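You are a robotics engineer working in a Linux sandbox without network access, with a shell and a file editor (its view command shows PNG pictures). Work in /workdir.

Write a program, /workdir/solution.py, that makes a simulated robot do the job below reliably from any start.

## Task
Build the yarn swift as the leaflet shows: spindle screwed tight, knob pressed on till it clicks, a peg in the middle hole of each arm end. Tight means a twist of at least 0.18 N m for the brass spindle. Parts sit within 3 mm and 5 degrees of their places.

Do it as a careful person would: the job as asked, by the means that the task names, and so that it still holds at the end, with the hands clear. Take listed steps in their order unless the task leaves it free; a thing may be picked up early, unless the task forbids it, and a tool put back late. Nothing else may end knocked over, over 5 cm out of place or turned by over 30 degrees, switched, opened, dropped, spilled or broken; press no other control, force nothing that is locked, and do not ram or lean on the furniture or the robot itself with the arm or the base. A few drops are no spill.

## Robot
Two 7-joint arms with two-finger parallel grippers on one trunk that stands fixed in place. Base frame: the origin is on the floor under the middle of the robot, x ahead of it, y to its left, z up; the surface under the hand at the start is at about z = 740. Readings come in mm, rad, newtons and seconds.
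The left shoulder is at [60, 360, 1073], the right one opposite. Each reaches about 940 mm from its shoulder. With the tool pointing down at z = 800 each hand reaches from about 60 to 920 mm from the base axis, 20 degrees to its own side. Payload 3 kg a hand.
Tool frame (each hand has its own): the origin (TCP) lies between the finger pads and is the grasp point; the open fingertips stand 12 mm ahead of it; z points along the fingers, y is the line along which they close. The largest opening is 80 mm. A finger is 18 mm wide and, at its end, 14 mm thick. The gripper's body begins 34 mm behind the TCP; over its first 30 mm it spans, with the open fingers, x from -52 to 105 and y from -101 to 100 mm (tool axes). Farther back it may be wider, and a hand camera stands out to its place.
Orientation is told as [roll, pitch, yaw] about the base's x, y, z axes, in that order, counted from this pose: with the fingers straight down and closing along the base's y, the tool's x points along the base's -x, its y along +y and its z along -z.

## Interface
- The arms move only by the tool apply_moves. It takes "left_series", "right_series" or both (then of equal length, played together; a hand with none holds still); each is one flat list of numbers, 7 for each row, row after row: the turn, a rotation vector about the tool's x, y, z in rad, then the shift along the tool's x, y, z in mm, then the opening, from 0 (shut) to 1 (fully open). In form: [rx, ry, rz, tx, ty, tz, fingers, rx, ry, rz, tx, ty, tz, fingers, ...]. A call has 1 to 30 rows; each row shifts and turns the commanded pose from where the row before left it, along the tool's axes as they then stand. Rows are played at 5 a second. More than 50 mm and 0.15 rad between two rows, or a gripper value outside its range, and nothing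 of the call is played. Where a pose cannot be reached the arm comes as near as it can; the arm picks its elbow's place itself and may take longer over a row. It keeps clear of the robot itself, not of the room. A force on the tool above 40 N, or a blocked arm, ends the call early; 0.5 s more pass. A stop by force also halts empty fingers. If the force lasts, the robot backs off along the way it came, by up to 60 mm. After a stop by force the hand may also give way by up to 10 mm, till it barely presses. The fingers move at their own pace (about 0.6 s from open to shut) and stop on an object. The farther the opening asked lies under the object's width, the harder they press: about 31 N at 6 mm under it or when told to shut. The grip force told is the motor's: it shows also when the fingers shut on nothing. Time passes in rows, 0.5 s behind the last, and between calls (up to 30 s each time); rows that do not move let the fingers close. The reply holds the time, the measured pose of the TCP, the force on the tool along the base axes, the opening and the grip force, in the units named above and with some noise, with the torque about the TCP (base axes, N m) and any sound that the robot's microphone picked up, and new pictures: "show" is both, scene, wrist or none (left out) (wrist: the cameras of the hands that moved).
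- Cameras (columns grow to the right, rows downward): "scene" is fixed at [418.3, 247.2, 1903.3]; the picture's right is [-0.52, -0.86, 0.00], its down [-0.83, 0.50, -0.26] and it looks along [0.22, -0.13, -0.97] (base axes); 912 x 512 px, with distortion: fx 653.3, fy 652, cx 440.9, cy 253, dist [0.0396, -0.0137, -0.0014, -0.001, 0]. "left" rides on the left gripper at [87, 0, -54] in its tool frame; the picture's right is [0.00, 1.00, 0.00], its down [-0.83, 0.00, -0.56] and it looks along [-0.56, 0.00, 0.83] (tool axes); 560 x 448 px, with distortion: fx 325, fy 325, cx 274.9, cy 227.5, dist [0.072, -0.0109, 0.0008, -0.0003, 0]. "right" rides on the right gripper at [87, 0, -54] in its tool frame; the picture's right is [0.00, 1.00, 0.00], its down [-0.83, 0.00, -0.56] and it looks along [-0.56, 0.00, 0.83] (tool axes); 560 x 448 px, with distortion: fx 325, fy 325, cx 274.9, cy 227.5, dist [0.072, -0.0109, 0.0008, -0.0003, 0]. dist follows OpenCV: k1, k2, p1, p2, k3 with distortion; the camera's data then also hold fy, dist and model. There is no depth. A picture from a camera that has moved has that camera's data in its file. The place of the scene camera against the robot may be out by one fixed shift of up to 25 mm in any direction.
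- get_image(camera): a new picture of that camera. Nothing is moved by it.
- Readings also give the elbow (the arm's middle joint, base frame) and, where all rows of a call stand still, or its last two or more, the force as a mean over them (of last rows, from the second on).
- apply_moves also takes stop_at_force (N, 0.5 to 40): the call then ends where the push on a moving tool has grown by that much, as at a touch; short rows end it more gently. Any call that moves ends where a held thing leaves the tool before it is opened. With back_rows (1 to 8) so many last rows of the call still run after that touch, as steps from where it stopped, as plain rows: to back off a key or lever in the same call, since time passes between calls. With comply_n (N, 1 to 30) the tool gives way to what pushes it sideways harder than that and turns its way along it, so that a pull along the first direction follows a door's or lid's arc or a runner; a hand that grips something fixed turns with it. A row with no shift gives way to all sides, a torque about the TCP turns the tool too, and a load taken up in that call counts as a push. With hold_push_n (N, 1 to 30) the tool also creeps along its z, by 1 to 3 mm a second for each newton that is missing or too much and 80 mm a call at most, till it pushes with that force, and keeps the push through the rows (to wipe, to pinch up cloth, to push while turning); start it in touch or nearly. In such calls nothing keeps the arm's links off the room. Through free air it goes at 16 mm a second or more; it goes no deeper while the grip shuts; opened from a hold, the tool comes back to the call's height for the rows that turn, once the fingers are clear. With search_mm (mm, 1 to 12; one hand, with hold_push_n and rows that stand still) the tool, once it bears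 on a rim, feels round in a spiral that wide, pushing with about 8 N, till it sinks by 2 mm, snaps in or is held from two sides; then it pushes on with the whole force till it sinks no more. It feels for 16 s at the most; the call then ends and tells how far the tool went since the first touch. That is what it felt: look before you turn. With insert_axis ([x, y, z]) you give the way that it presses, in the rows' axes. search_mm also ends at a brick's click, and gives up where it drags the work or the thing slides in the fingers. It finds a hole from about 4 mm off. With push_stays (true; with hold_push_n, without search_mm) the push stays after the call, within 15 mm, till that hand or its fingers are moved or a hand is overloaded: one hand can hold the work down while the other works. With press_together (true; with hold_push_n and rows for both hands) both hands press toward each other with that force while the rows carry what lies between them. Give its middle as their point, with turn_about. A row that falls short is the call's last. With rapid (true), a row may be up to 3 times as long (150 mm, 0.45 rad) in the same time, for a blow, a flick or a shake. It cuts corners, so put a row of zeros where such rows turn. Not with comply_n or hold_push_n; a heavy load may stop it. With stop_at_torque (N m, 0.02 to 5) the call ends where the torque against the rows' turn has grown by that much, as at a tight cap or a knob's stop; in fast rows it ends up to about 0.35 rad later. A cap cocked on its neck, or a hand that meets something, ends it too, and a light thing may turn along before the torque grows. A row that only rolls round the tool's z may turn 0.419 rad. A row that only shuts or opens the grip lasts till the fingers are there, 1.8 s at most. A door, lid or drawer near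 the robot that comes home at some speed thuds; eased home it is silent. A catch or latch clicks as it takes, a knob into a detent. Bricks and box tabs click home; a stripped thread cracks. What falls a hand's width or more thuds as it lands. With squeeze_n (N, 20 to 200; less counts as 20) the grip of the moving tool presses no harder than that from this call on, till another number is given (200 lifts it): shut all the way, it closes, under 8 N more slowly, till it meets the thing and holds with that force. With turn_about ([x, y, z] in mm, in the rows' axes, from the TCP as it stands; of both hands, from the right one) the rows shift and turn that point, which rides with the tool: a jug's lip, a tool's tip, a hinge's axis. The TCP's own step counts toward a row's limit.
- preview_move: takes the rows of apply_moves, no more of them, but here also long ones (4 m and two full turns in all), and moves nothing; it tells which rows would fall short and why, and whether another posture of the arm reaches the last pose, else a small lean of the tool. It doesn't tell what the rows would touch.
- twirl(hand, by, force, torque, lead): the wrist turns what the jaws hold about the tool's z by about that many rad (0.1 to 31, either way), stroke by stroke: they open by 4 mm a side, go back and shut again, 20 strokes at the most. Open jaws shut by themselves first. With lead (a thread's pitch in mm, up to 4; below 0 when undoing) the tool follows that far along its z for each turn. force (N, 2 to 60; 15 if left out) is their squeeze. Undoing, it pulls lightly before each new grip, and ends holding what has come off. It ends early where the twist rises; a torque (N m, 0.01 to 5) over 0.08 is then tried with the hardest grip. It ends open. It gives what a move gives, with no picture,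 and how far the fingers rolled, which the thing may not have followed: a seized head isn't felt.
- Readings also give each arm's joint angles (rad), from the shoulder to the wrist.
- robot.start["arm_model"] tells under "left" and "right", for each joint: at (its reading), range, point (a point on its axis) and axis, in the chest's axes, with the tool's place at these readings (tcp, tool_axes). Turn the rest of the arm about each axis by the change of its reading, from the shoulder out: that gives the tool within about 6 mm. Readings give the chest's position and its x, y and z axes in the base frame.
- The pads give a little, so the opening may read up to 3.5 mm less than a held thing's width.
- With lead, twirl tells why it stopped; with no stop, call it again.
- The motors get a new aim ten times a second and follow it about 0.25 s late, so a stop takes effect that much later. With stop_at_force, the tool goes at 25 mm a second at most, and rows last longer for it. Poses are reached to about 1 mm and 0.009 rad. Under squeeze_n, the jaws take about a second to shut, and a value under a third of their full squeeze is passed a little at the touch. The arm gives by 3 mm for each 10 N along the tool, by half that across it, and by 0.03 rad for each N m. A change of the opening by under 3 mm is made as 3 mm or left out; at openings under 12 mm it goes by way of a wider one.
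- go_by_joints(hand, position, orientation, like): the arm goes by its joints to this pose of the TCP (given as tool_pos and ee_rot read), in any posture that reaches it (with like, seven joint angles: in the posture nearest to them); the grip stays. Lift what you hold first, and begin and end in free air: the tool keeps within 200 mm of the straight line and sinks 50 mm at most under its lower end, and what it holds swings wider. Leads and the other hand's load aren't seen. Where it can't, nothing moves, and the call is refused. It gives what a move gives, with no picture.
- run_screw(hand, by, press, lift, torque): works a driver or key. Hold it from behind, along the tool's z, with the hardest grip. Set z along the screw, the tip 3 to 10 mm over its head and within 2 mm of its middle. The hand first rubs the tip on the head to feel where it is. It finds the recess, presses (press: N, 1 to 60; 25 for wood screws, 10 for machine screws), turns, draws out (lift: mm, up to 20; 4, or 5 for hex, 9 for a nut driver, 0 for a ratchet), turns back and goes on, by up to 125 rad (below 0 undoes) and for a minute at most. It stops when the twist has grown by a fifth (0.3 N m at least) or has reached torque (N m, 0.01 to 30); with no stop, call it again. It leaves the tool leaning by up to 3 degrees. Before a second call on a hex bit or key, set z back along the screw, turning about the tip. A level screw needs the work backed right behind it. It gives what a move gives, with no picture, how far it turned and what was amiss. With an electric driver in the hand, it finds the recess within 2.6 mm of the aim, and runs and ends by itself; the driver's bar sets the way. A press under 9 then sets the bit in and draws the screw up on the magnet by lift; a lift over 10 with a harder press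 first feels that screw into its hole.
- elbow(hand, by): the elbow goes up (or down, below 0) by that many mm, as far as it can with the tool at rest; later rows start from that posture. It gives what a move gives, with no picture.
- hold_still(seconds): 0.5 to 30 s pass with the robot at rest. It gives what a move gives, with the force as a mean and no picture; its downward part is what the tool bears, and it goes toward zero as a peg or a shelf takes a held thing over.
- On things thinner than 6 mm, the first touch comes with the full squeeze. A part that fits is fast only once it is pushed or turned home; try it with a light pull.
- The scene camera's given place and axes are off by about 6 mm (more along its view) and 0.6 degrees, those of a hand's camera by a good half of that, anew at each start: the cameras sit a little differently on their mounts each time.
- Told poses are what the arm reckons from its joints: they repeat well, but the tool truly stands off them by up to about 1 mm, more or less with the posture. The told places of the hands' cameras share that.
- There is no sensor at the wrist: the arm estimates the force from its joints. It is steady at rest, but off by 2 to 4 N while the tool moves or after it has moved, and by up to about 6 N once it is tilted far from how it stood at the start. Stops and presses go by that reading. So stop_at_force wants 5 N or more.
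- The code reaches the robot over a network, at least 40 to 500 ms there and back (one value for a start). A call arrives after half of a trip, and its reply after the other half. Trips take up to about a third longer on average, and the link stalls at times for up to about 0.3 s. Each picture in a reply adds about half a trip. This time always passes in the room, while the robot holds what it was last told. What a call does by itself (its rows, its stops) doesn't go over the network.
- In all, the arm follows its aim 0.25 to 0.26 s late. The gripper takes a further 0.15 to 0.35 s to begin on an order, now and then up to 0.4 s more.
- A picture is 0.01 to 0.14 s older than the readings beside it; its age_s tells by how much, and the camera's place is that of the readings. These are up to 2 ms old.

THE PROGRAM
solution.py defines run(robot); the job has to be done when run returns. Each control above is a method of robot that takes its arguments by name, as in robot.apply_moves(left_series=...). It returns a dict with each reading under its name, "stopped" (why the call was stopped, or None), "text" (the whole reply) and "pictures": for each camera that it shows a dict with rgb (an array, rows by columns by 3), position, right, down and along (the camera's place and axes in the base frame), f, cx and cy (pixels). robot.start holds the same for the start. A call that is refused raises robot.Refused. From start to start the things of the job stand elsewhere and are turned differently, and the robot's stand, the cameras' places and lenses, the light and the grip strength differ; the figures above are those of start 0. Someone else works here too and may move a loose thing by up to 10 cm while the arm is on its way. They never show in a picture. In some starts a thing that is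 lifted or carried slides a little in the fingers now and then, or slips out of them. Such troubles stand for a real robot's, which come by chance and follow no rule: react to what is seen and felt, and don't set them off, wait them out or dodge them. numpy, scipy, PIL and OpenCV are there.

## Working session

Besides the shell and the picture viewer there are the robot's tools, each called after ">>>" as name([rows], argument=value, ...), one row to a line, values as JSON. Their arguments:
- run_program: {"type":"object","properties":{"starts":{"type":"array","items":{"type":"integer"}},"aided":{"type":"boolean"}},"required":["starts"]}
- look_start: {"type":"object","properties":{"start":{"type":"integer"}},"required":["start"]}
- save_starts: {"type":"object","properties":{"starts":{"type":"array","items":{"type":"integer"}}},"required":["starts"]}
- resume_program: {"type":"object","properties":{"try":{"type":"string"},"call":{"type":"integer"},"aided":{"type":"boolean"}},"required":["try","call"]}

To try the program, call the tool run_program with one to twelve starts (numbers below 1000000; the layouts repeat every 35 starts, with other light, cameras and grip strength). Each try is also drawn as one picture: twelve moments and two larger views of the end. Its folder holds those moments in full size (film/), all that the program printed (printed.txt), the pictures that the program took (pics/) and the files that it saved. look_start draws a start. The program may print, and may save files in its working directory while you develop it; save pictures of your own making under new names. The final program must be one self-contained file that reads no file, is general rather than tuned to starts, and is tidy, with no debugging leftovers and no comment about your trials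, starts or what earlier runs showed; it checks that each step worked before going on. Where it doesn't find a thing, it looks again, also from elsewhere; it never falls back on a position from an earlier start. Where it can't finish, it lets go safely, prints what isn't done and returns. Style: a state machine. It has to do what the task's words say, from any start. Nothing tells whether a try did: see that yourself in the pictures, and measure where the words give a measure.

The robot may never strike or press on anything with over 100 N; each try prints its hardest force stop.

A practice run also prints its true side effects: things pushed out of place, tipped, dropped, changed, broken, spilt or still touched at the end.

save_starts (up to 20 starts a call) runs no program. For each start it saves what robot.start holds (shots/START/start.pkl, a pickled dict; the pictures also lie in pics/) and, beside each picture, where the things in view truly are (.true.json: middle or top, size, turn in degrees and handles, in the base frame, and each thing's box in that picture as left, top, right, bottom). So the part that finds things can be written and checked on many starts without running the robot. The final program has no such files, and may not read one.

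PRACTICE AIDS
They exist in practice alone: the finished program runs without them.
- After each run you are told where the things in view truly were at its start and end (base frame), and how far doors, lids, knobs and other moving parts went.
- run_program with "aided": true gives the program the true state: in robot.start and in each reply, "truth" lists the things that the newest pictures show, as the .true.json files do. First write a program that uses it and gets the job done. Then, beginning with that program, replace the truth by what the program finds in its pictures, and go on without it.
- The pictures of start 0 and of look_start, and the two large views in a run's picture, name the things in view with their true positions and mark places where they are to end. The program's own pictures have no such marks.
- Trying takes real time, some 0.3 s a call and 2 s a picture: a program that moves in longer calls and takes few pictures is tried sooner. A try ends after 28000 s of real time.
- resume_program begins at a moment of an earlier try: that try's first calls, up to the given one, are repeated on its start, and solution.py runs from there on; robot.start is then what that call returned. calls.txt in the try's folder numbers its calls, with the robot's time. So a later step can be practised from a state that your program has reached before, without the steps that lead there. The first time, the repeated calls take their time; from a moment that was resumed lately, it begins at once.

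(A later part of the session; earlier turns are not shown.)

```bash
cd /workdir; python3 -c "
import cv2,numpy as np
for b in range(18,35,6):
    ims=[cv2.imread(f'shots/{i}/pics/000_scene.png') for i in range(b,min(b+6,35))]
    ims=[cv2.resize(im,(912,512)) for im in ims]
    while len(ims)<6: ims.append(ims[0]*0)
    cv2.imwrite(f'/tmp/m{b}.png',np.vstack([np.hstack(ims[i:i+2]) for i in (0,2,4)]))
import pickle
for i in range(35):
    d=pickle.load(open(f'shots/{i}/start.pkl','rb'))
    p=d['pictures']
    print(i,d['left_tool_pos'],d['right_tool_pos'],d['left_ee_rot'],d['right_ee_rot'],d['chest position'],p['scene']['position'],p['scene']['f'],p['left']['f'],p['right']['f'],p['left']['rgb'].shape,p['left']['dist'], p['left']['position']-d['left_tool_pos'],p['left']['along'])
"
```

```text
0 [608.7, 308.2, 1021.9] [575.8, -264.9, 1034.1] [0.0, 0.0, -0.002] [-0.002, 0.0, 0.0] [-0.0, 0.2, 1072.9] [ 418.3  247.2 1903.3] 653.3 325.0 325.0 (448, 560, 3) [ 0.072  -0.0109  0.0008 -0.0003  0.    ] [-87.4  -0.3  53.6] [ 5.619e-01 -1.000e-04 -8.272e-01]
1 [542.7, 188.8, 1074.8] [318.3, -690.7, 1006.2] [0.0, 0.002, 0.002] [0.0, 0.0, 0.0] [0.2, -0.1, 1073.0] [ 277.6 -787.8 1691.4] 666.1 325.0 325.0 (448, 560, 3) [ 0.072  -0.0109  0.0008 -0.0003  0.    ] [-86.8  -0.6  53.7] [ 5.604e-01  3.000e-04 -8.282e-01]
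2 [508.5, 236.8, 1016.0] [482.1, -268.2, 999.7] [0.002, 0.003, 0.002] [0.0, 0.0, 0.0] [-0.1, -0.0, 1073.1] [ 509.2  606.2 1650.2] 536.9 325.0 325.0 (448, 560, 3) [ 0.072  -0.0109  0.0008 -0.0003  0.    ] [-87.    0.   53.6] [ 5.600e-01 -5.000e-04 -8.285e-01]
3 [586.6, 290.4, 1090.3] [668.8, -184.3, 1072.8] [0.0, -0.002, -0.002] [0.0, 0.0, -0.002] [-0.1, -0.1, 1072.9] [ 377.4  904.2 1393.3] 583.9 325.0 325.0 (448, 560, 3) [ 0.072  -0.0109  0.0008 -0.0003  0.    ] [-87.1  -0.5  53.4] [ 0.5628 -0.002  -0.8266]
4 [614.3, 218.2, 982.6] [547.5, -235.3, 1048.9] [0.0, 0.0, 0.0] [0.0, 0.0, 0.002] [-0.1, 0.0, 1072.9] [ 444.1 -694.9 1500.5] 538.4 325.0 325.0 (448, 560, 3) [ 0.072  -0.0109  0.0008 -0.0003  0.    ] [-86.4   0.7  53.4] [ 5.634e-01 -8.000e-04 -8.262e-01]
5 [453.1, 254.4, 1061.0] [617.8, -130.2, 1074.2] [0.0, -0.001, -0.003] [0.0, 0.0, 0.0] [0.1, -0.2, 1073.1] [ 389.6  821.3 1995.4] 693.4 325.0 325.0 (448, 560, 3) [ 0.072  -0.0109  0.0008 -0.0003  0.    ] [-87.4   0.2  53.3] [ 0.5631 -0.0012 -0.8264]
6 [597.6, 181.2, 1083.0] [586.1, -366.8, 1034.9] [0.0, 0.0, 0.0] [0.0, 0.0, 0.0] [-0.1, -0.1, 1072.9] [ 575.2 -662.9 1542.7] 554.7 325.0 325.0 (448, 560, 3) [ 0.072  -0.0109  0.0008 -0.0003  0.    ] [-87.1   0.2  53.6] [ 5.631e-01  4.000e-04 -8.264e-01]
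7 [557.4, 229.4, 1046.9] [630.9, -278.3, 1019.3] [0.0, 0.0, -0.002] [0.0, 0.0, -0.002] [-0.2, 0.0, 1073.0] [-396.5 1604.  2128.9] 693.4 325.0 325.0 (448, 560, 3) [ 0.072  -0.0109  0.0008 -0.0003  0.    ] [-86.7   0.7  53.1] [ 0.563  -0.0015 -0.8264]
8 [647.2, 182.1, 1007.3] [422.5, -328.8, 1044.9] [0.0, -0.002, 0.0] [0.0, 0.0, 0.0] [-0.1, 0.0, 1072.9] [ 268.4 -752.  1970.3] 693.4 325.0 325.0 (448, 560, 3) [ 0.072  -0.0109  0.0008 -0.0003  0.    ] [-87.6   0.   53.3] [ 5.621e-01 -6.000e-04 -8.270e-01]
9 [510.2, 195.5, 1046.8] [537.6, -167.0, 1029.0] [0.0, 0.002, -0.002] [0.0, -0.001, 0.0] [0.1, 0.1, 1073.1] [  88.5  711.9 1460.2] 633.5 325.0 325.0 (448, 560, 3) [ 0.072  -0.0109  0.0008 -0.0003  0.    ] [-86.3  -0.3  53.4] [ 0.562  -0.0009 -0.8272]
10 [494.0, 294.9, 997.0] [476.4, -202.6, 1032.2] [0.0, 0.0, 0.0] [0.0, 0.0, 0.0] [-0.0, 0.1, 1072.9] [ 383.8 -497.7 1592.9] 575.8 325.0 325.0 (448, 560, 3) [ 0.072  -0.0109  0.0008 -0.0003  0.    ] [-86.9  -0.7  53.3] [ 0.5618 -0.0011 -0.8272]
11 [502.1, 296.0, 1074.9] [497.1, -160.7, 1061.9] [0.0, 0.002, 0.0] [0.0, 0.0, 0.0] [-0.0, 0.1, 1073.1] [ 518.1 -627.6 1615.7] 540.2 325.0 325.0 (448, 560, 3) [ 0.072  -0.0109  0.0008 -0.0003  0.    ] [-85.9  -0.5  53.7] [ 0.5616  0.0013 -0.8274]
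12 [561.7, 307.8, 1064.2] [478.0, -83.7, 1074.3] [0.0, 0.0, -0.002] [0.0, 0.0, -0.001] [-0.1, -0.0, 1073.2] [ 422.6 -599.9 1535.4] 525.6 325.0 325.0 (448, 560, 3) [ 0.072  -0.0109  0.0008 -0.0003  0.    ] [-86.    0.   53.4] [ 5.619e-01 -2.000e-04 -8.272e-01]
13 [550.6, 316.6, 1078.2] [530.7, -109.6, 1020.9] [0.0, 0.0, 0.0] [0.0, 0.0, 0.0] [0.0, 0.2, 1073.1] [ 471.3 -384.  1670.1] 455.7 325.0 325.0 (448, 560, 3) [ 0.072  -0.0109  0.0008 -0.0003  0.    ] [-87.4  -0.1  53.2] [ 0.5624 -0.0016 -0.8269]
14 [510.7, 102.8, 1089.0] [598.7, -349.8, 1079.2] [0.0, 0.0, 0.0] [0.0, 0.0, 0.0] [-0.0, 0.0, 1072.9] [ 402.9  760.2 1538.8] 577.8 325.0 325.0 (448, 560, 3) [ 0.072  -0.0109  0.0008 -0.0003  0.    ] [-86.4  -0.7  53.5] [ 0.5625  0.     -0.8268]
15 [551.4, 105.5, 1014.7] [535.2, -260.8, 1030.6] [0.0, 0.0, 0.0] [0.0, 0.0, -0.002] [-0.1, 0.0, 1073.0] [ 360.5 -734.3 1979.8] 693.4 325.0 325.0 (448, 560, 3) [ 0.072  -0.0109  0.0008 -0.0003  0.    ] [-86.7   0.5  53.4] [ 5.612e-01 -6.000e-04 -8.277e-01]
16 [619.7, 201.7, 1088.0] [472.2, -250.8, 1010.0] [0.0, 0.0, 0.0] [0.0, 0.0, 0.0] [0.1, -0.0, 1073.0] [ 384.5 1176.4 1628.3] 693.4 325.0 325.0 (448, 560, 3) [ 0.072  -0.0109  0.0008 -0.0003  0.    ] [-86.8   0.5  53.4] [ 5.620e-01 -3.000e-04 -8.271e-01]
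17 [616.6, 182.3, 1070.6] [573.9, -364.7, 1025.1] [0.0, 0.0, -0.002] [0.0, -0.003, -0.005] [-0.1, -0.0, 1073.0] [ 305.2  147.8 2122.8] 693.4 325.0 325.0 (448, 560, 3) [ 0.072  -0.0109  0.0008 -0.0003  0.    ] [-86.9  -0.3  53.4] [ 5.629e-01 -6.000e-04 -8.265e-01]
18 [612.5, 40.2, 1080.6] [536.2, -337.3, 1005.3] [0.0, 0.002, 0.0] [0.0, 0.0, -0.002] [-0.1, -0.1, 1073.1] [ 281.9  727.2 1475.4] 645.3 325.0 325.0 (448, 560, 3) [ 0.072  -0.0109  0.0008 -0.0003  0.    ] [-85.8   0.4  53.3] [ 5.627e-01  6.000e-04 -8.267e-01]
19 [629.2, 130.8, 1053.5] [475.0, -326.6, 1059.1] [0.0, 0.0, 0.002] [0.0, 0.0, 0.0] [-0.1, 0.1, 1073.0] [ 494.3 -563.1 1650.9] 587.2 325.0 325.0 (448, 560, 3) [ 0.072  -0.0109  0.0008 -0.0003  0.    ] [-86.7   0.3  53.6] [ 0.5624  0.0014 -0.8269]
20 [556.0, 106.5, 1073.8] [586.5, -348.4, 1016.7] [0.0, 0.0, 0.0] [0.0, 0.002, 0.002] [0.1, 0.0, 1072.8] [ -13.8  900.4 1561.3] 693.4 325.0 325.0 (448, 560, 3) [ 0.072  -0.0109  0.0008 -0.0003  0.    ] [-87.   -0.6  53.5] [ 5.621e-01 -1.000e-04 -8.271e-01]
21 [407.4, 50.7, 1048.8] [303.0, -702.5, 1012.6] [0.0, 0.003, 0.003] [0.0, 0.0, 0.0] [0.1, -0.1, 1073.0] [ 414.7  660.8 1592.4] 569.0 325.0 325.0 (448, 560, 3) [ 0.072  -0.0109  0.0008 -0.0003  0.    ] [-86.9   0.1  53.5] [ 0.5596  0.0014 -0.8288]
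22 [571.4, 234.5, 1000.7] [542.8, -282.1, 998.8] [0.0, 0.0, 0.0] [0.0, -0.002, -0.002] [0.1, 0.1, 1073.1] [ 437.6  514.5 1616.6] 514.3 325.0 325.0 (448, 560, 3) [ 0.072  -0.0109  0.0008 -0.0003  0.    ] [-87.5   0.3  53.2] [ 0.5618 -0.001  -0.8273]
23 [591.7, 283.3, 1053.7] [654.3, -226.0, 1004.2] [0.0, 0.0, -0.001] [0.0, -0.001, -0.002] [0.1, 0.1, 1073.2] [ 244.5  992.7 2294.1] 693.4 325.0 325.0 (448, 560, 3) [ 0.072  -0.0109  0.0008 -0.0003  0.    ] [-87.5   0.1  53.4] [ 0.5627 -0.0009 -0.8266]
24 [482.6, 267.6, 989.2] [606.4, -205.6, 1073.7] [0.0, 0.0, -0.003] [0.0, 0.0, -0.002] [-0.1, -0.3, 1073.2] [ 250.2  506.3 1688.9] 615.6 325.0 325.0 (448, 560, 3) [ 0.072  -0.0109  0.0008 -0.0003  0.    ] [-86.3   0.9  53.2] [ 0.5633 -0.0026 -0.8262]
25 [586.0, 180.4, 1005.0] [552.3, -350.1, 1067.4] [0.0, 0.0, 0.0] [0.0, 0.0, 0.0] [0.2, -0.1, 1073.0] [ 464.6  245.2 1794.6] 528.5 325.0 325.0 (448, 560, 3) [ 0.072  -0.0109  0.0008 -0.0003  0.    ] [-86.6   0.6  53.4] [ 5.626e-01 -4.000e-04 -8.267e-01]
26 [497.4, 234.0, 1089.6] [656.9, -132.3, 1001.6] [0.0, 0.0, 0.0] [0.0, 0.0, 0.0] [0.0, 0.1, 1073.2] [-147.2 1125.9 2055.3] 693.4 325.0 325.0 (448, 560, 3) [ 0.072  -0.0109  0.0008 -0.0003  0.    ] [-87.3   0.   53.4] [ 5.630e-01  2.000e-04 -8.265e-01]
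27 [556.7, 148.3, 990.6] [458.5, -272.8, 1053.7] [0.0, 0.0, 0.0] [-0.002, 0.0, 0.0] [-0.1, 0.0, 1072.9] [ 498.5 -631.1 1587.6] 538.2 325.0 325.0 (448, 560, 3) [ 0.072  -0.0109  0.0008 -0.0003  0.    ] [-87.1  -0.3  53.3] [ 5.626e-01 -2.000e-04 -8.268e-01]
28 [647.2, 114.1, 1048.6] [429.6, -348.8, 1003.1] [0.0, 0.0, 0.0] [0.0, -0.002, 0.0] [0.1, -0.0, 1072.8] [ 336.2 -771.1 1973.9] 693.4 325.0 325.0 (448, 560, 3) [ 0.072  -0.0109  0.0008 -0.0003  0.    ] [-85.7   0.   53.4] [ 0.5611 -0.0011 -0.8277]
29 [529.0, 162.4, 1070.3] [495.6, -374.0, 1034.2] [0.0, 0.0, 0.0] [0.0, 0.0, 0.0] [-0.1, -0.0, 1072.9] [ 514.6  137.6 1839.8] 486.1 325.0 325.0 (448, 560, 3) [ 0.072  -0.0109  0.0008 -0.0003  0.    ] [-86.1  -0.2  53.1] [ 5.622e-01  6.000e-04 -8.270e-01]
30 [515.9, 154.3, 1000.2] [488.9, -284.0, 1004.7] [0.0, 0.0, 0.0] [0.0, 0.002, 0.0] [0.2, 0.3, 1072.9] [ 362.5 -565.2 1683.9] 567.6 325.0 325.0 (448, 560, 3) [ 0.072  -0.0109  0.0008 -0.0003  0.    ] [-86.6  -0.8  53.3] [ 5.619e-01 -8.000e-04 -8.272e-01]
31 [560.8, 297.1, 1002.8] [664.9, -130.1, 1021.3] [0.0, -0.002, 0.0] [0.0, 0.0, 0.0] [0.0, -0.0, 1073.2] [ 275.4  236.6 1808.7] 693.4 325.0 325.0 (448, 560, 3) [ 0.072  -0.0109  0.0008 -0.0003  0.    ] [-86.    0.   53.4] [ 0.5629  0.0022 -0.8265]
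32 [561.9, 276.0, 1002.5] [373.8, -639.2, 999.8] [0.0, 0.0, 0.0] [-0.002, 0.0, 0.0] [-0.0, 0.0, 1072.9] [ 107.1 -541.5 1701.4] 693.4 325.0 325.0 (448, 560, 3) [ 0.072  -0.0109  0.0008 -0.0003  0.    ] [-86.2   0.6  53.9] [ 0.563  -0.0009 -0.8265]
33 [658.0, 219.8, 1041.2] [557.1, -281.7, 1013.4] [0.0, 0.0, 0.0] [0.0, 0.0, 0.0] [-0.1, 0.1, 1073.2] [ 536.1 -666.1 1450.6] 574.3 325.0 325.0 (448, 560, 3) [ 0.072  -0.0109  0.0008 -0.0003  0.    ] [-87.8   0.1  53.4] [ 5.637e-01 -6.000e-04 -8.260e-01]
34 [529.0, 301.6, 988.1] [617.9, -186.2, 1037.8] [0.0, 0.0, 0.0] [0.0, 0.0, 0.0] [-0.1, -0.0, 1073.0] [-474.3 1466.1 2113.4] 693.4 325.0 325.0 (448, 560, 3) [ 0.072  -0.0109  0.0008 -0.0003  0.    ] [-87.    0.5  53.5] [ 5.623e-01  8.000e-04 -8.269e-01]
```

View /tmp/m18.png

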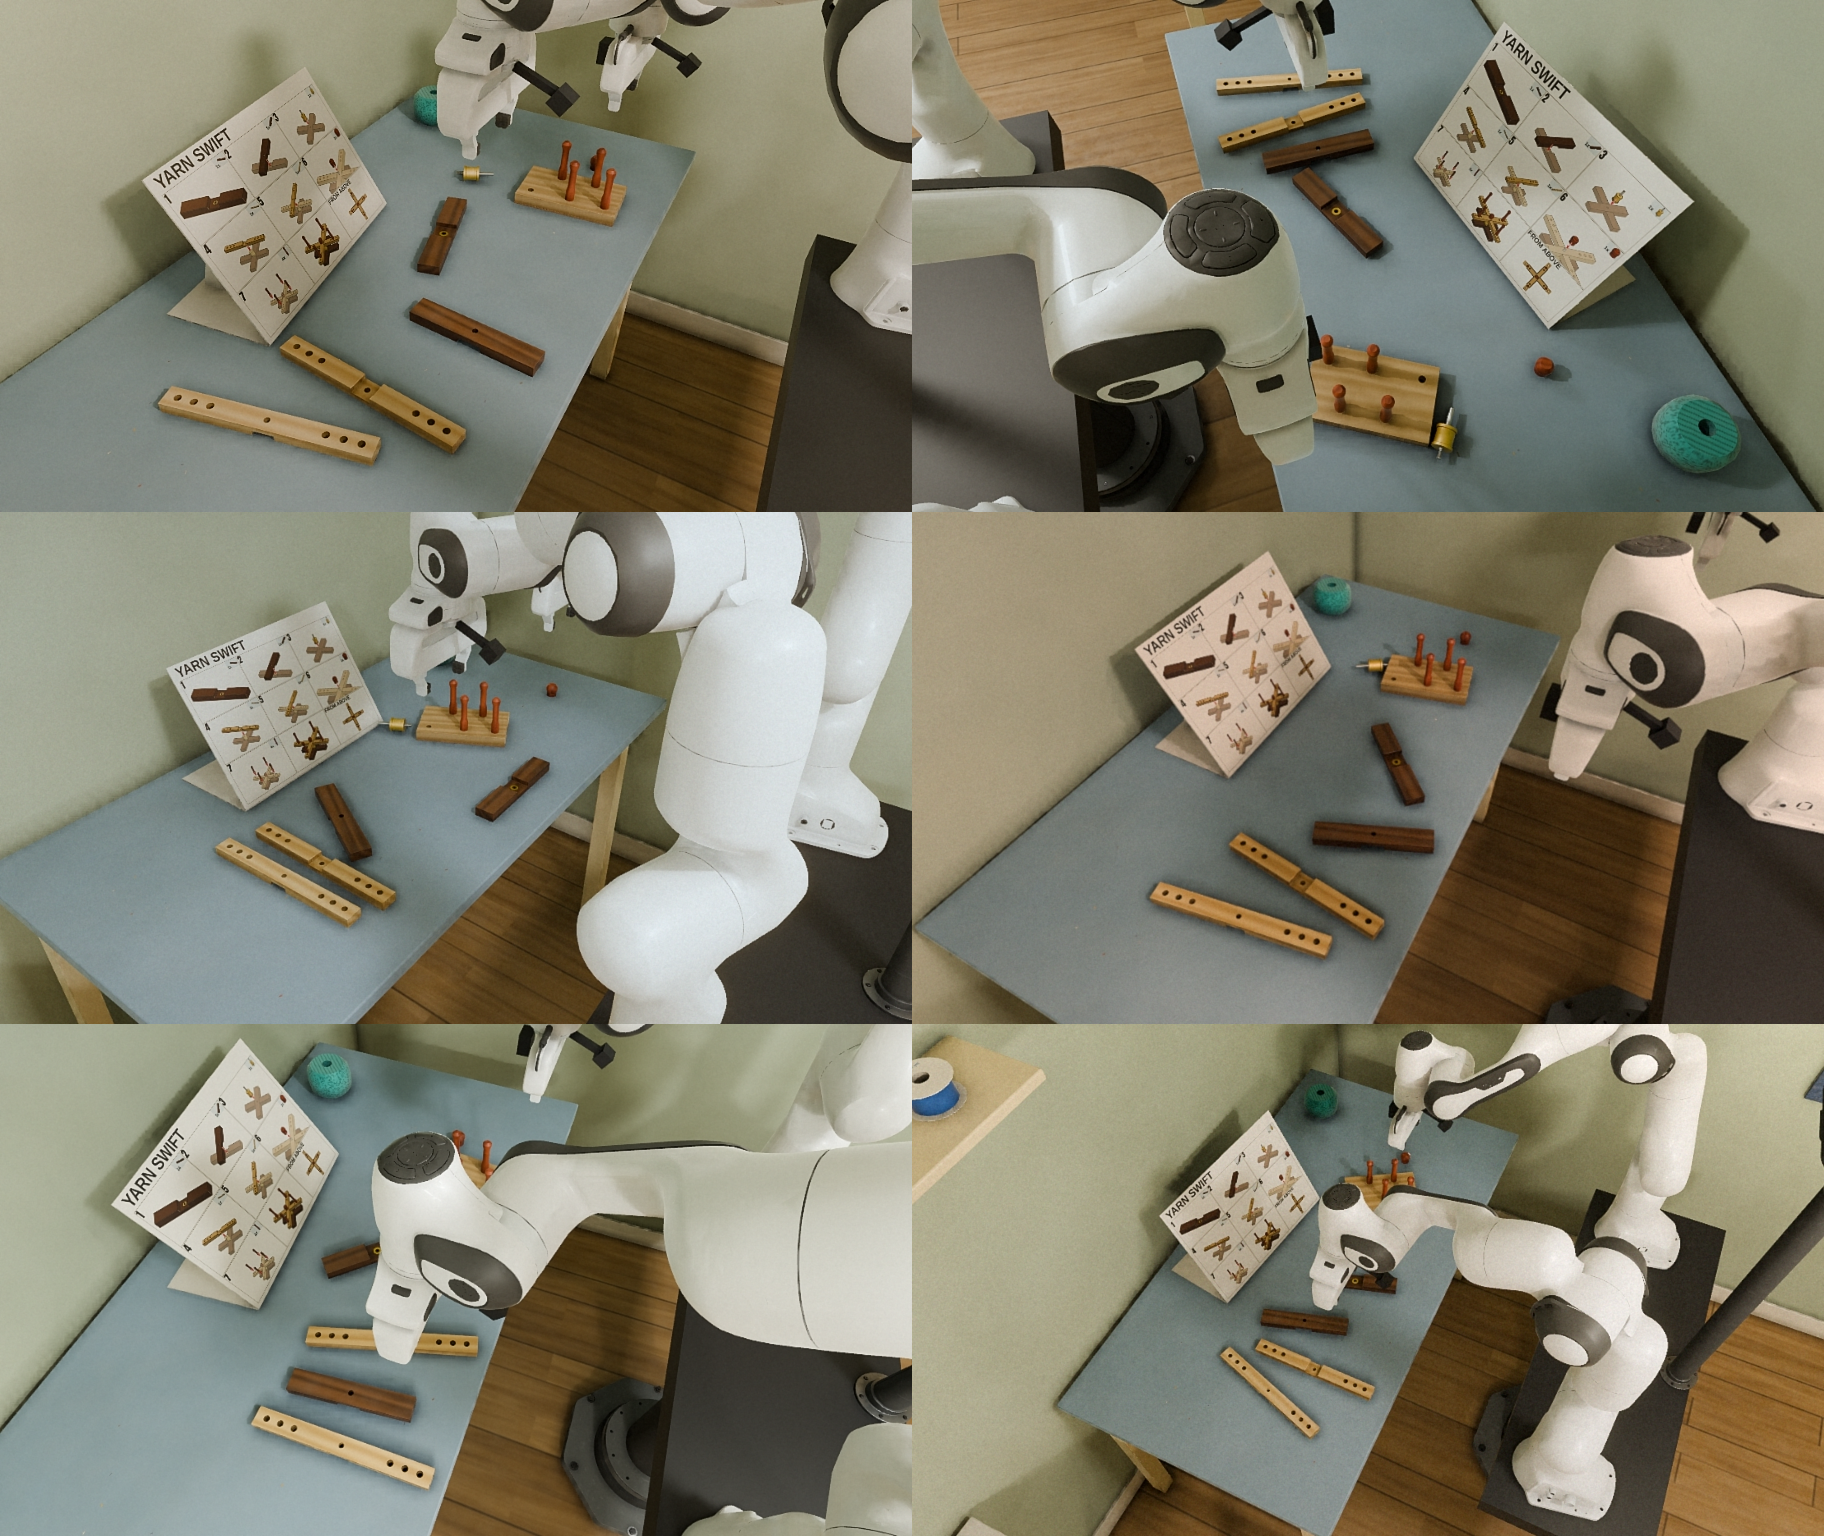

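View /tmp/m24.png

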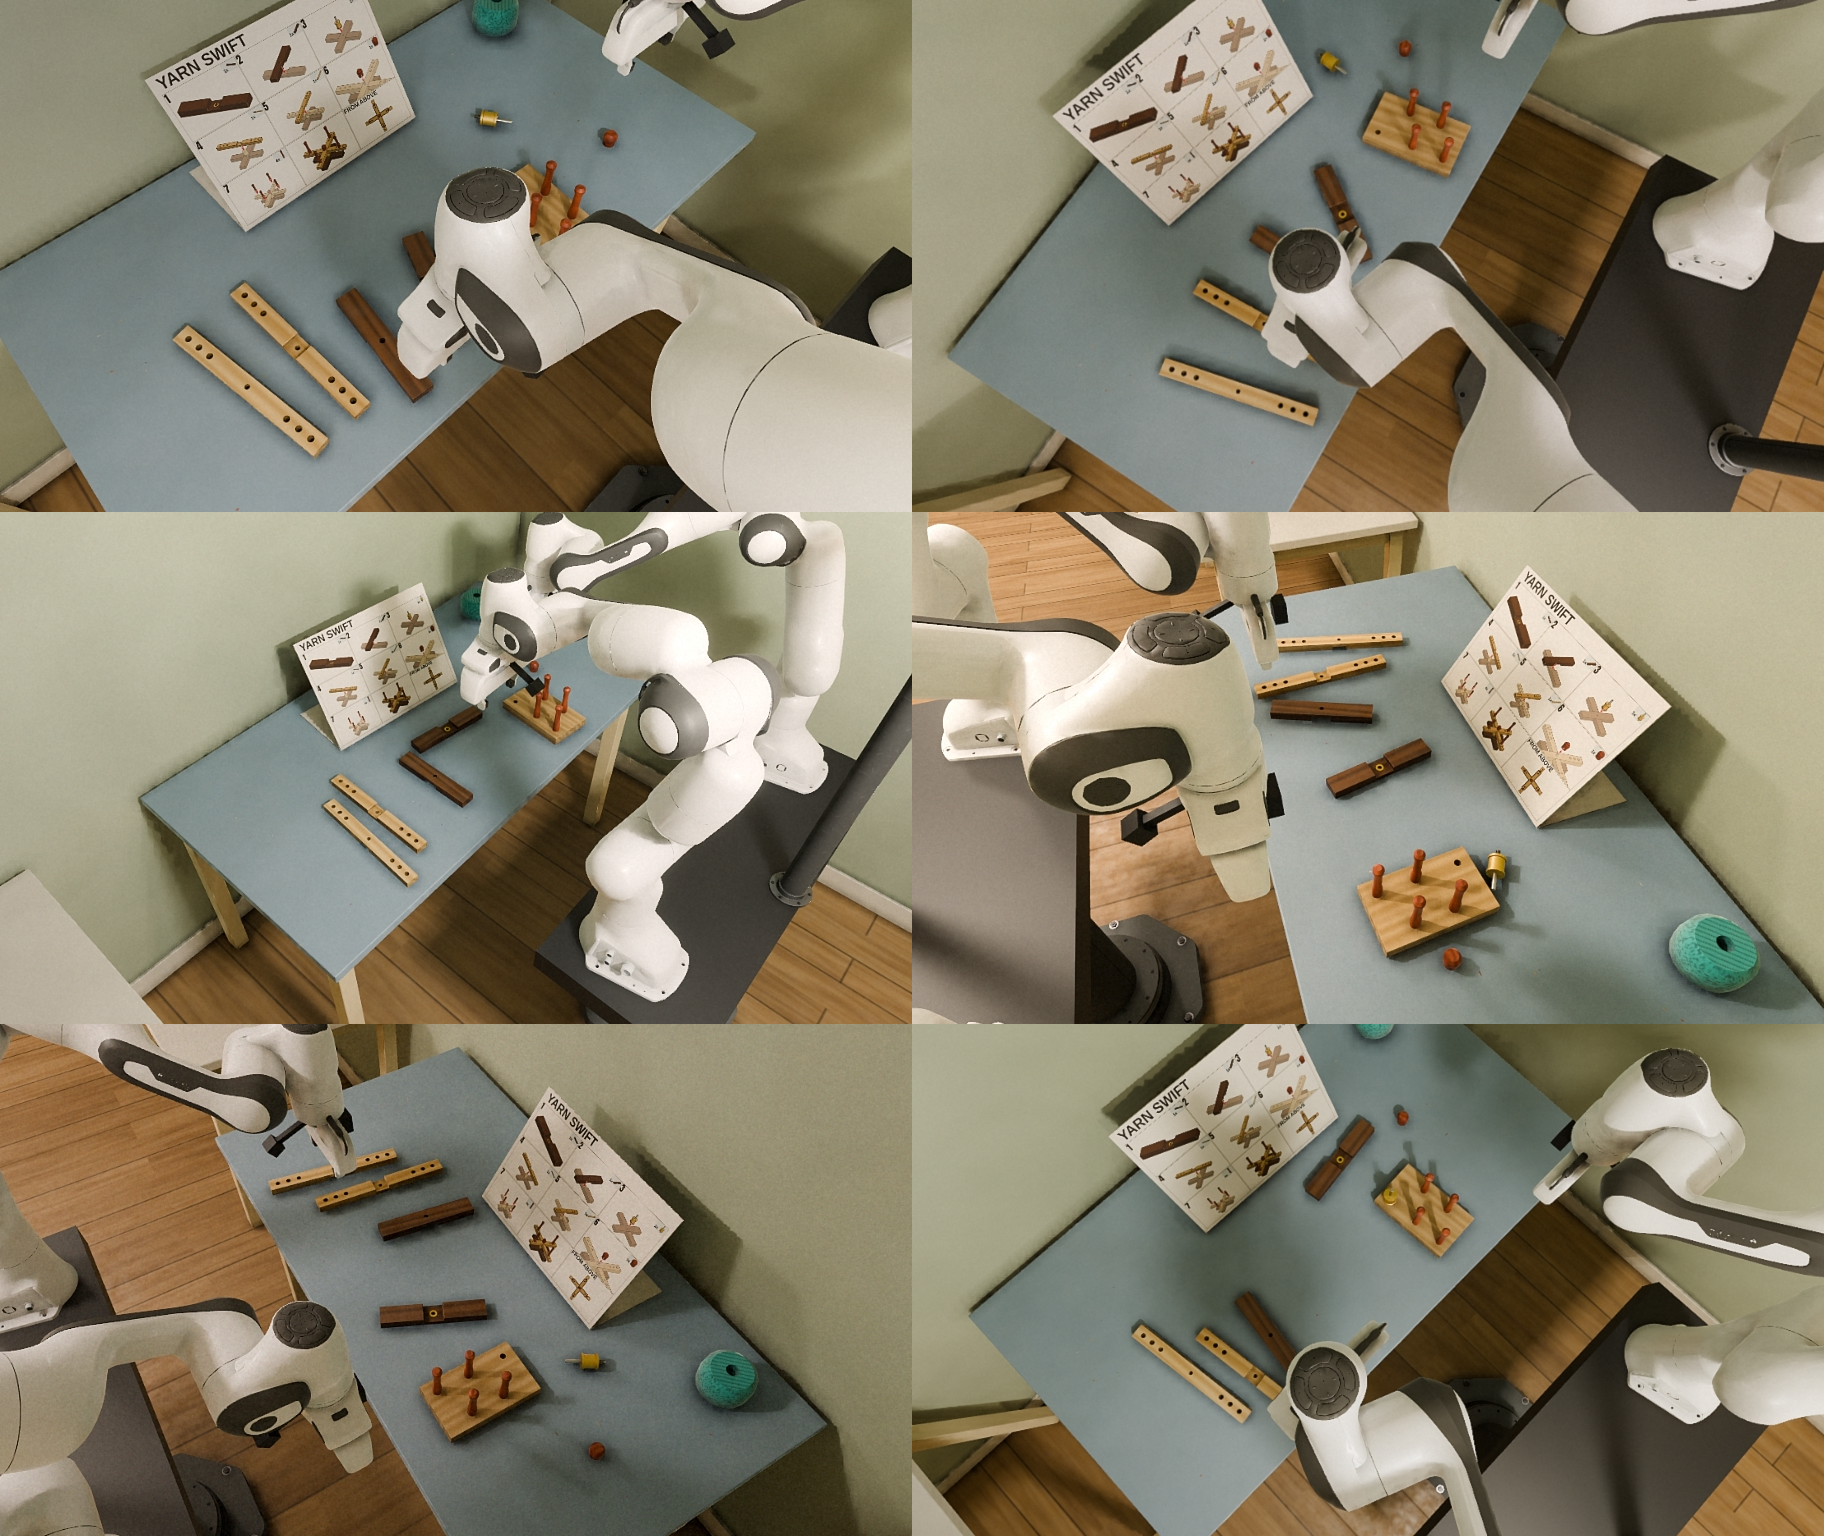

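View /tmp/m30.png

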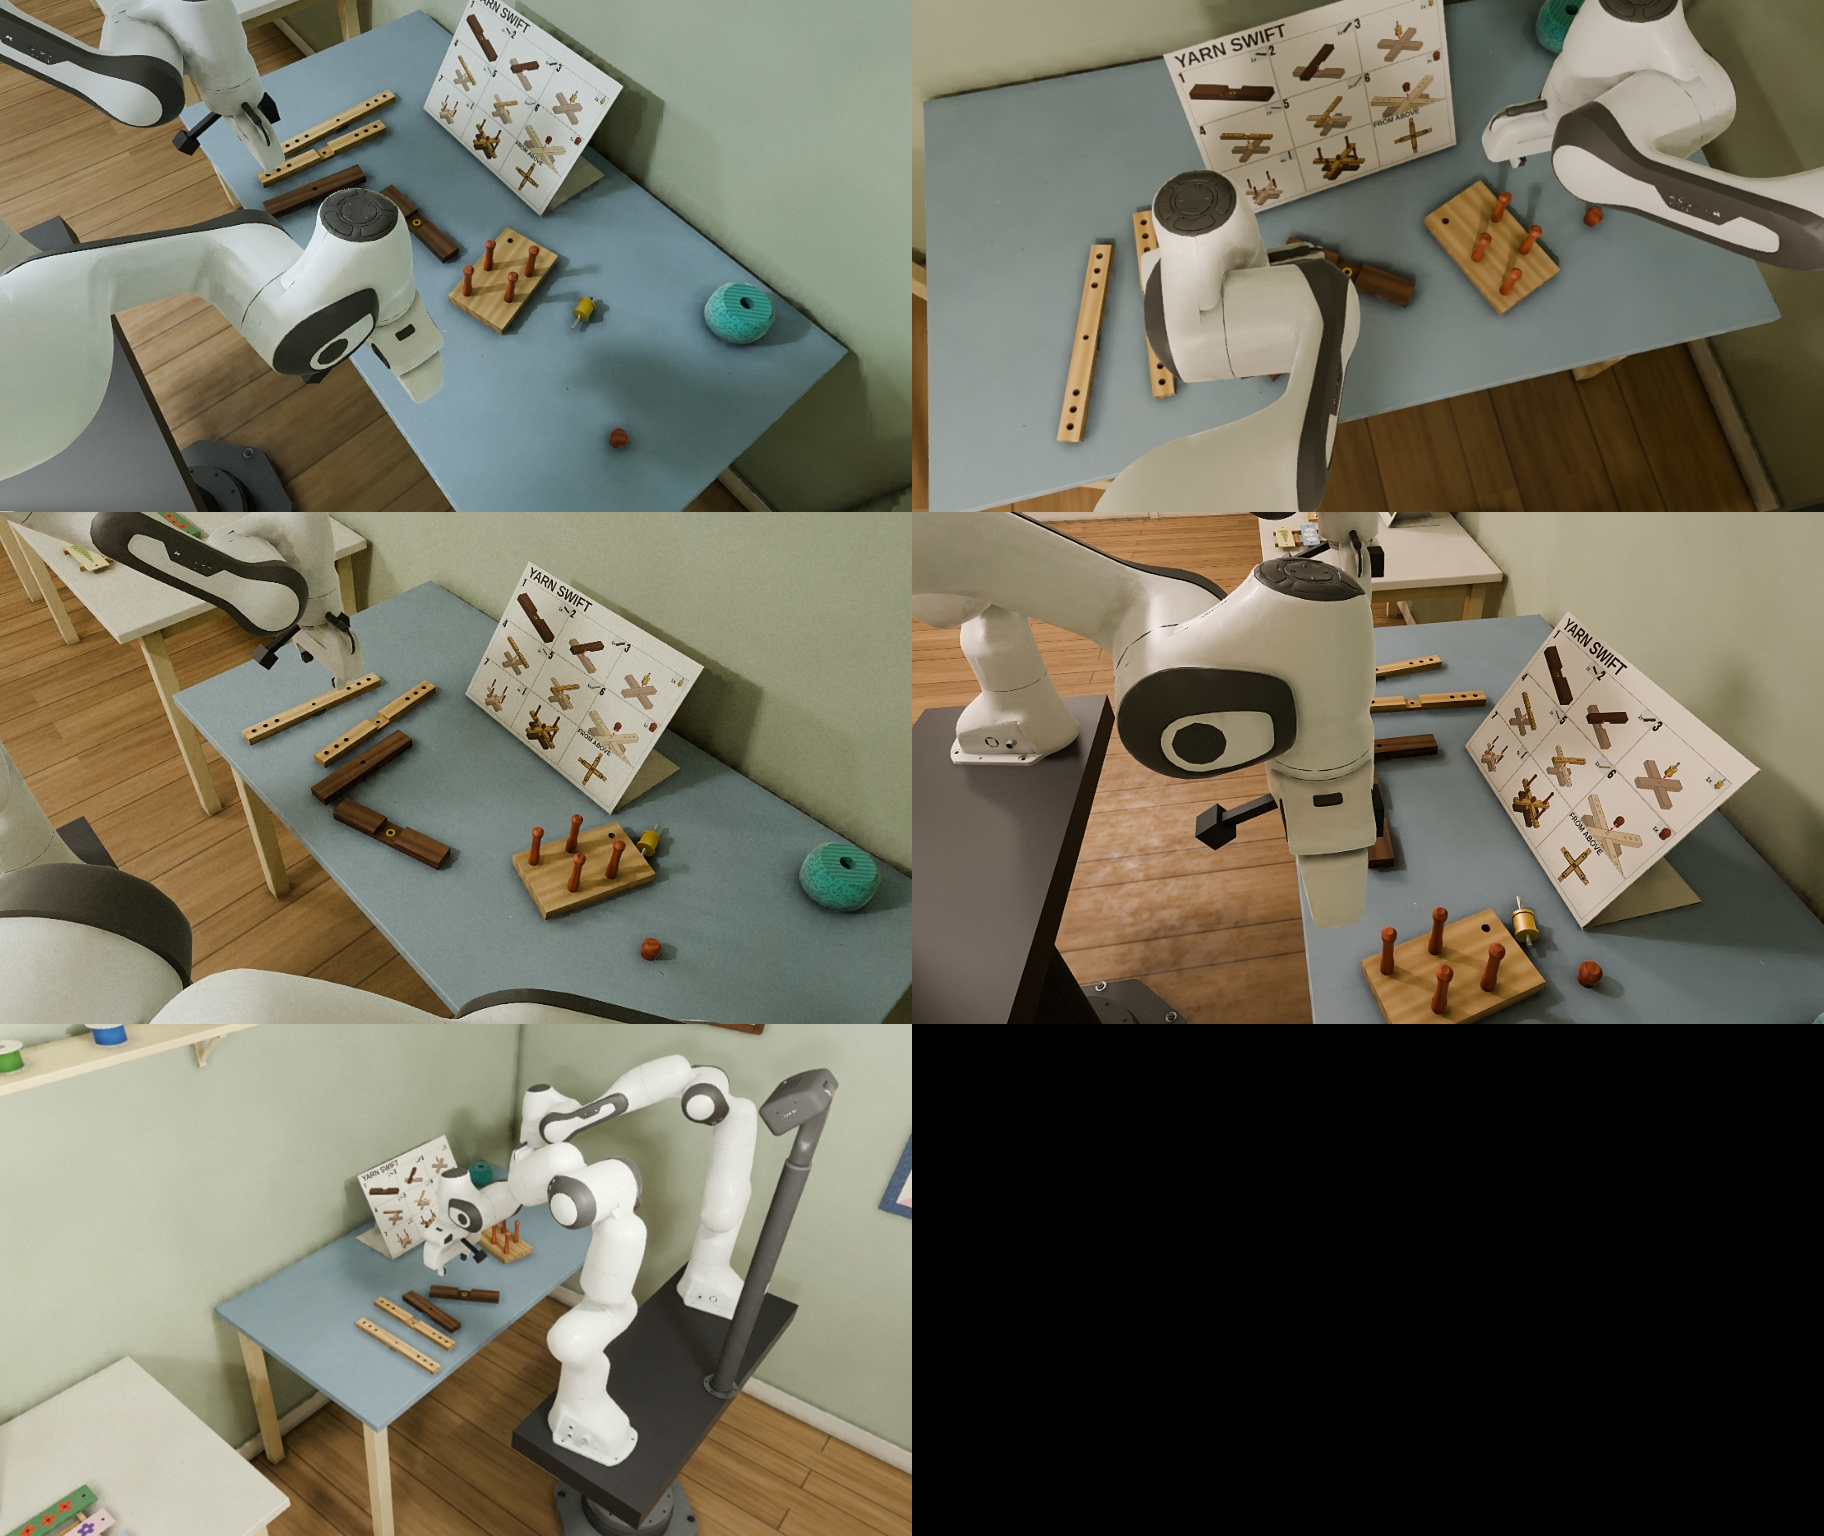

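```bash
mkdir -p /workdir/dev; cd /workdir; cat > dev/cam.py <<'E'
import numpy as np, cv2, json, pickle
def load(path):
    d=json.load(open(path.replace('.png','.json')))
    d['rgb']=cv2.imread(path)[:,:,::-1].copy()
    return d
def KD(p):
    return np.array([[p['f'],0,p['cx']],[0,p.get('fy',p['f']),p['cy']],[0,0,1.]]),np.array(p.get('dist',[0]*5),float)
def rays(p,uv):
    K,D=KD(p)
    n=cv2.undistortPoints(np.array(uv,float).reshape(-1,1,2),K,D).reshape(-1,2)
    R=np.array([p['right'],p['down'],p['along']],float)
    return np.c_[n,np.ones(len(n))]@R
def onz(p,uv,z):
    r=rays(p,uv); c=np.array(p['position'],float)
    return c+r*((z-c[2])/r[:,2])[:,None]
def proj(p,X):
    K,D=KD(p); R=np.array([p['right'],p['down'],p['along']],float)
    Y=(np.array(X,float).reshape(-1,3)-np.array(p['position']))@R.T
    return cv2.projectPoints(Y,np.zeros(3),np.zeros(3),K,D)[0].reshape(-1,2)
def ortho(p,x0,x1,y0,y1,z,s=1.0):
    xs=np.arange(x1,x0,-1/s); ys=np.arange(y1,y0,-1/s)
    X,Y=np.meshgrid(xs,ys,indexing='ij')
    uv=proj(p,np.c_[X.ravel(),Y.ravel(),np.full(X.size,z)]).reshape(*X.shape,2).astype(np.float32)
    return cv2.remap(p['rgb'],uv[...,0],uv[...,1],cv2.INTER_CUBIC)
E
python3 -c "
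import sys; sys.path.insert(0,'dev')
from cam import *
p=load('shots/0/pics/000_scene.png')
print(onz(p,[(307,190),(494,88),(2,216),(780,198),(470,390)],740))
print(onz(p,[(567,261),(470,131),(461,162),(208,313)],760))
ims=[]
for i in range(35):
    p=load(f'shots/{i}/pics/000_scene.png')
    im=ortho(p,250,1050,-800,800,740,0.28).copy()
    for x in range(300,1050,100): cv2.line(im,(0,int((1050-x)*.28)),(10,int((1050-x)*.28)),(255,0,0))
    for y in range(-700,800,100): cv2.line(im,(int((800-y)*.28),0),(int((800-y)*.28),10 if y else 25),(255,0,0))
    cv2.putText(im,str(i),(15,30),0,0.8,(255,255,255),2)
    ims.append(im)
ims.append(ims[0]*0)
cv2.imwrite('/tmp/o.png',np.vstack([np.hstack(ims[i:i+4]) for i in range(0,36,4)])[:,:,::-1])
"
```

```text
[[ 918.10892436  240.64798803  740.        ]
 [ 916.64331683 -175.23424046  740.        ]
 [1158.69274749  743.07197966  740.        ]
 [ 446.30896233 -509.25285335  740.        ]
 [ 444.17195912  172.29535942  740.        ]]
[[547.72092532 -96.27887321 760.        ]
 [855.22604998 -80.77561696 760.        ]
 [810.12020992 -33.04420647 760.        ]
 [795.30682927 497.7831963  760.        ]]
```

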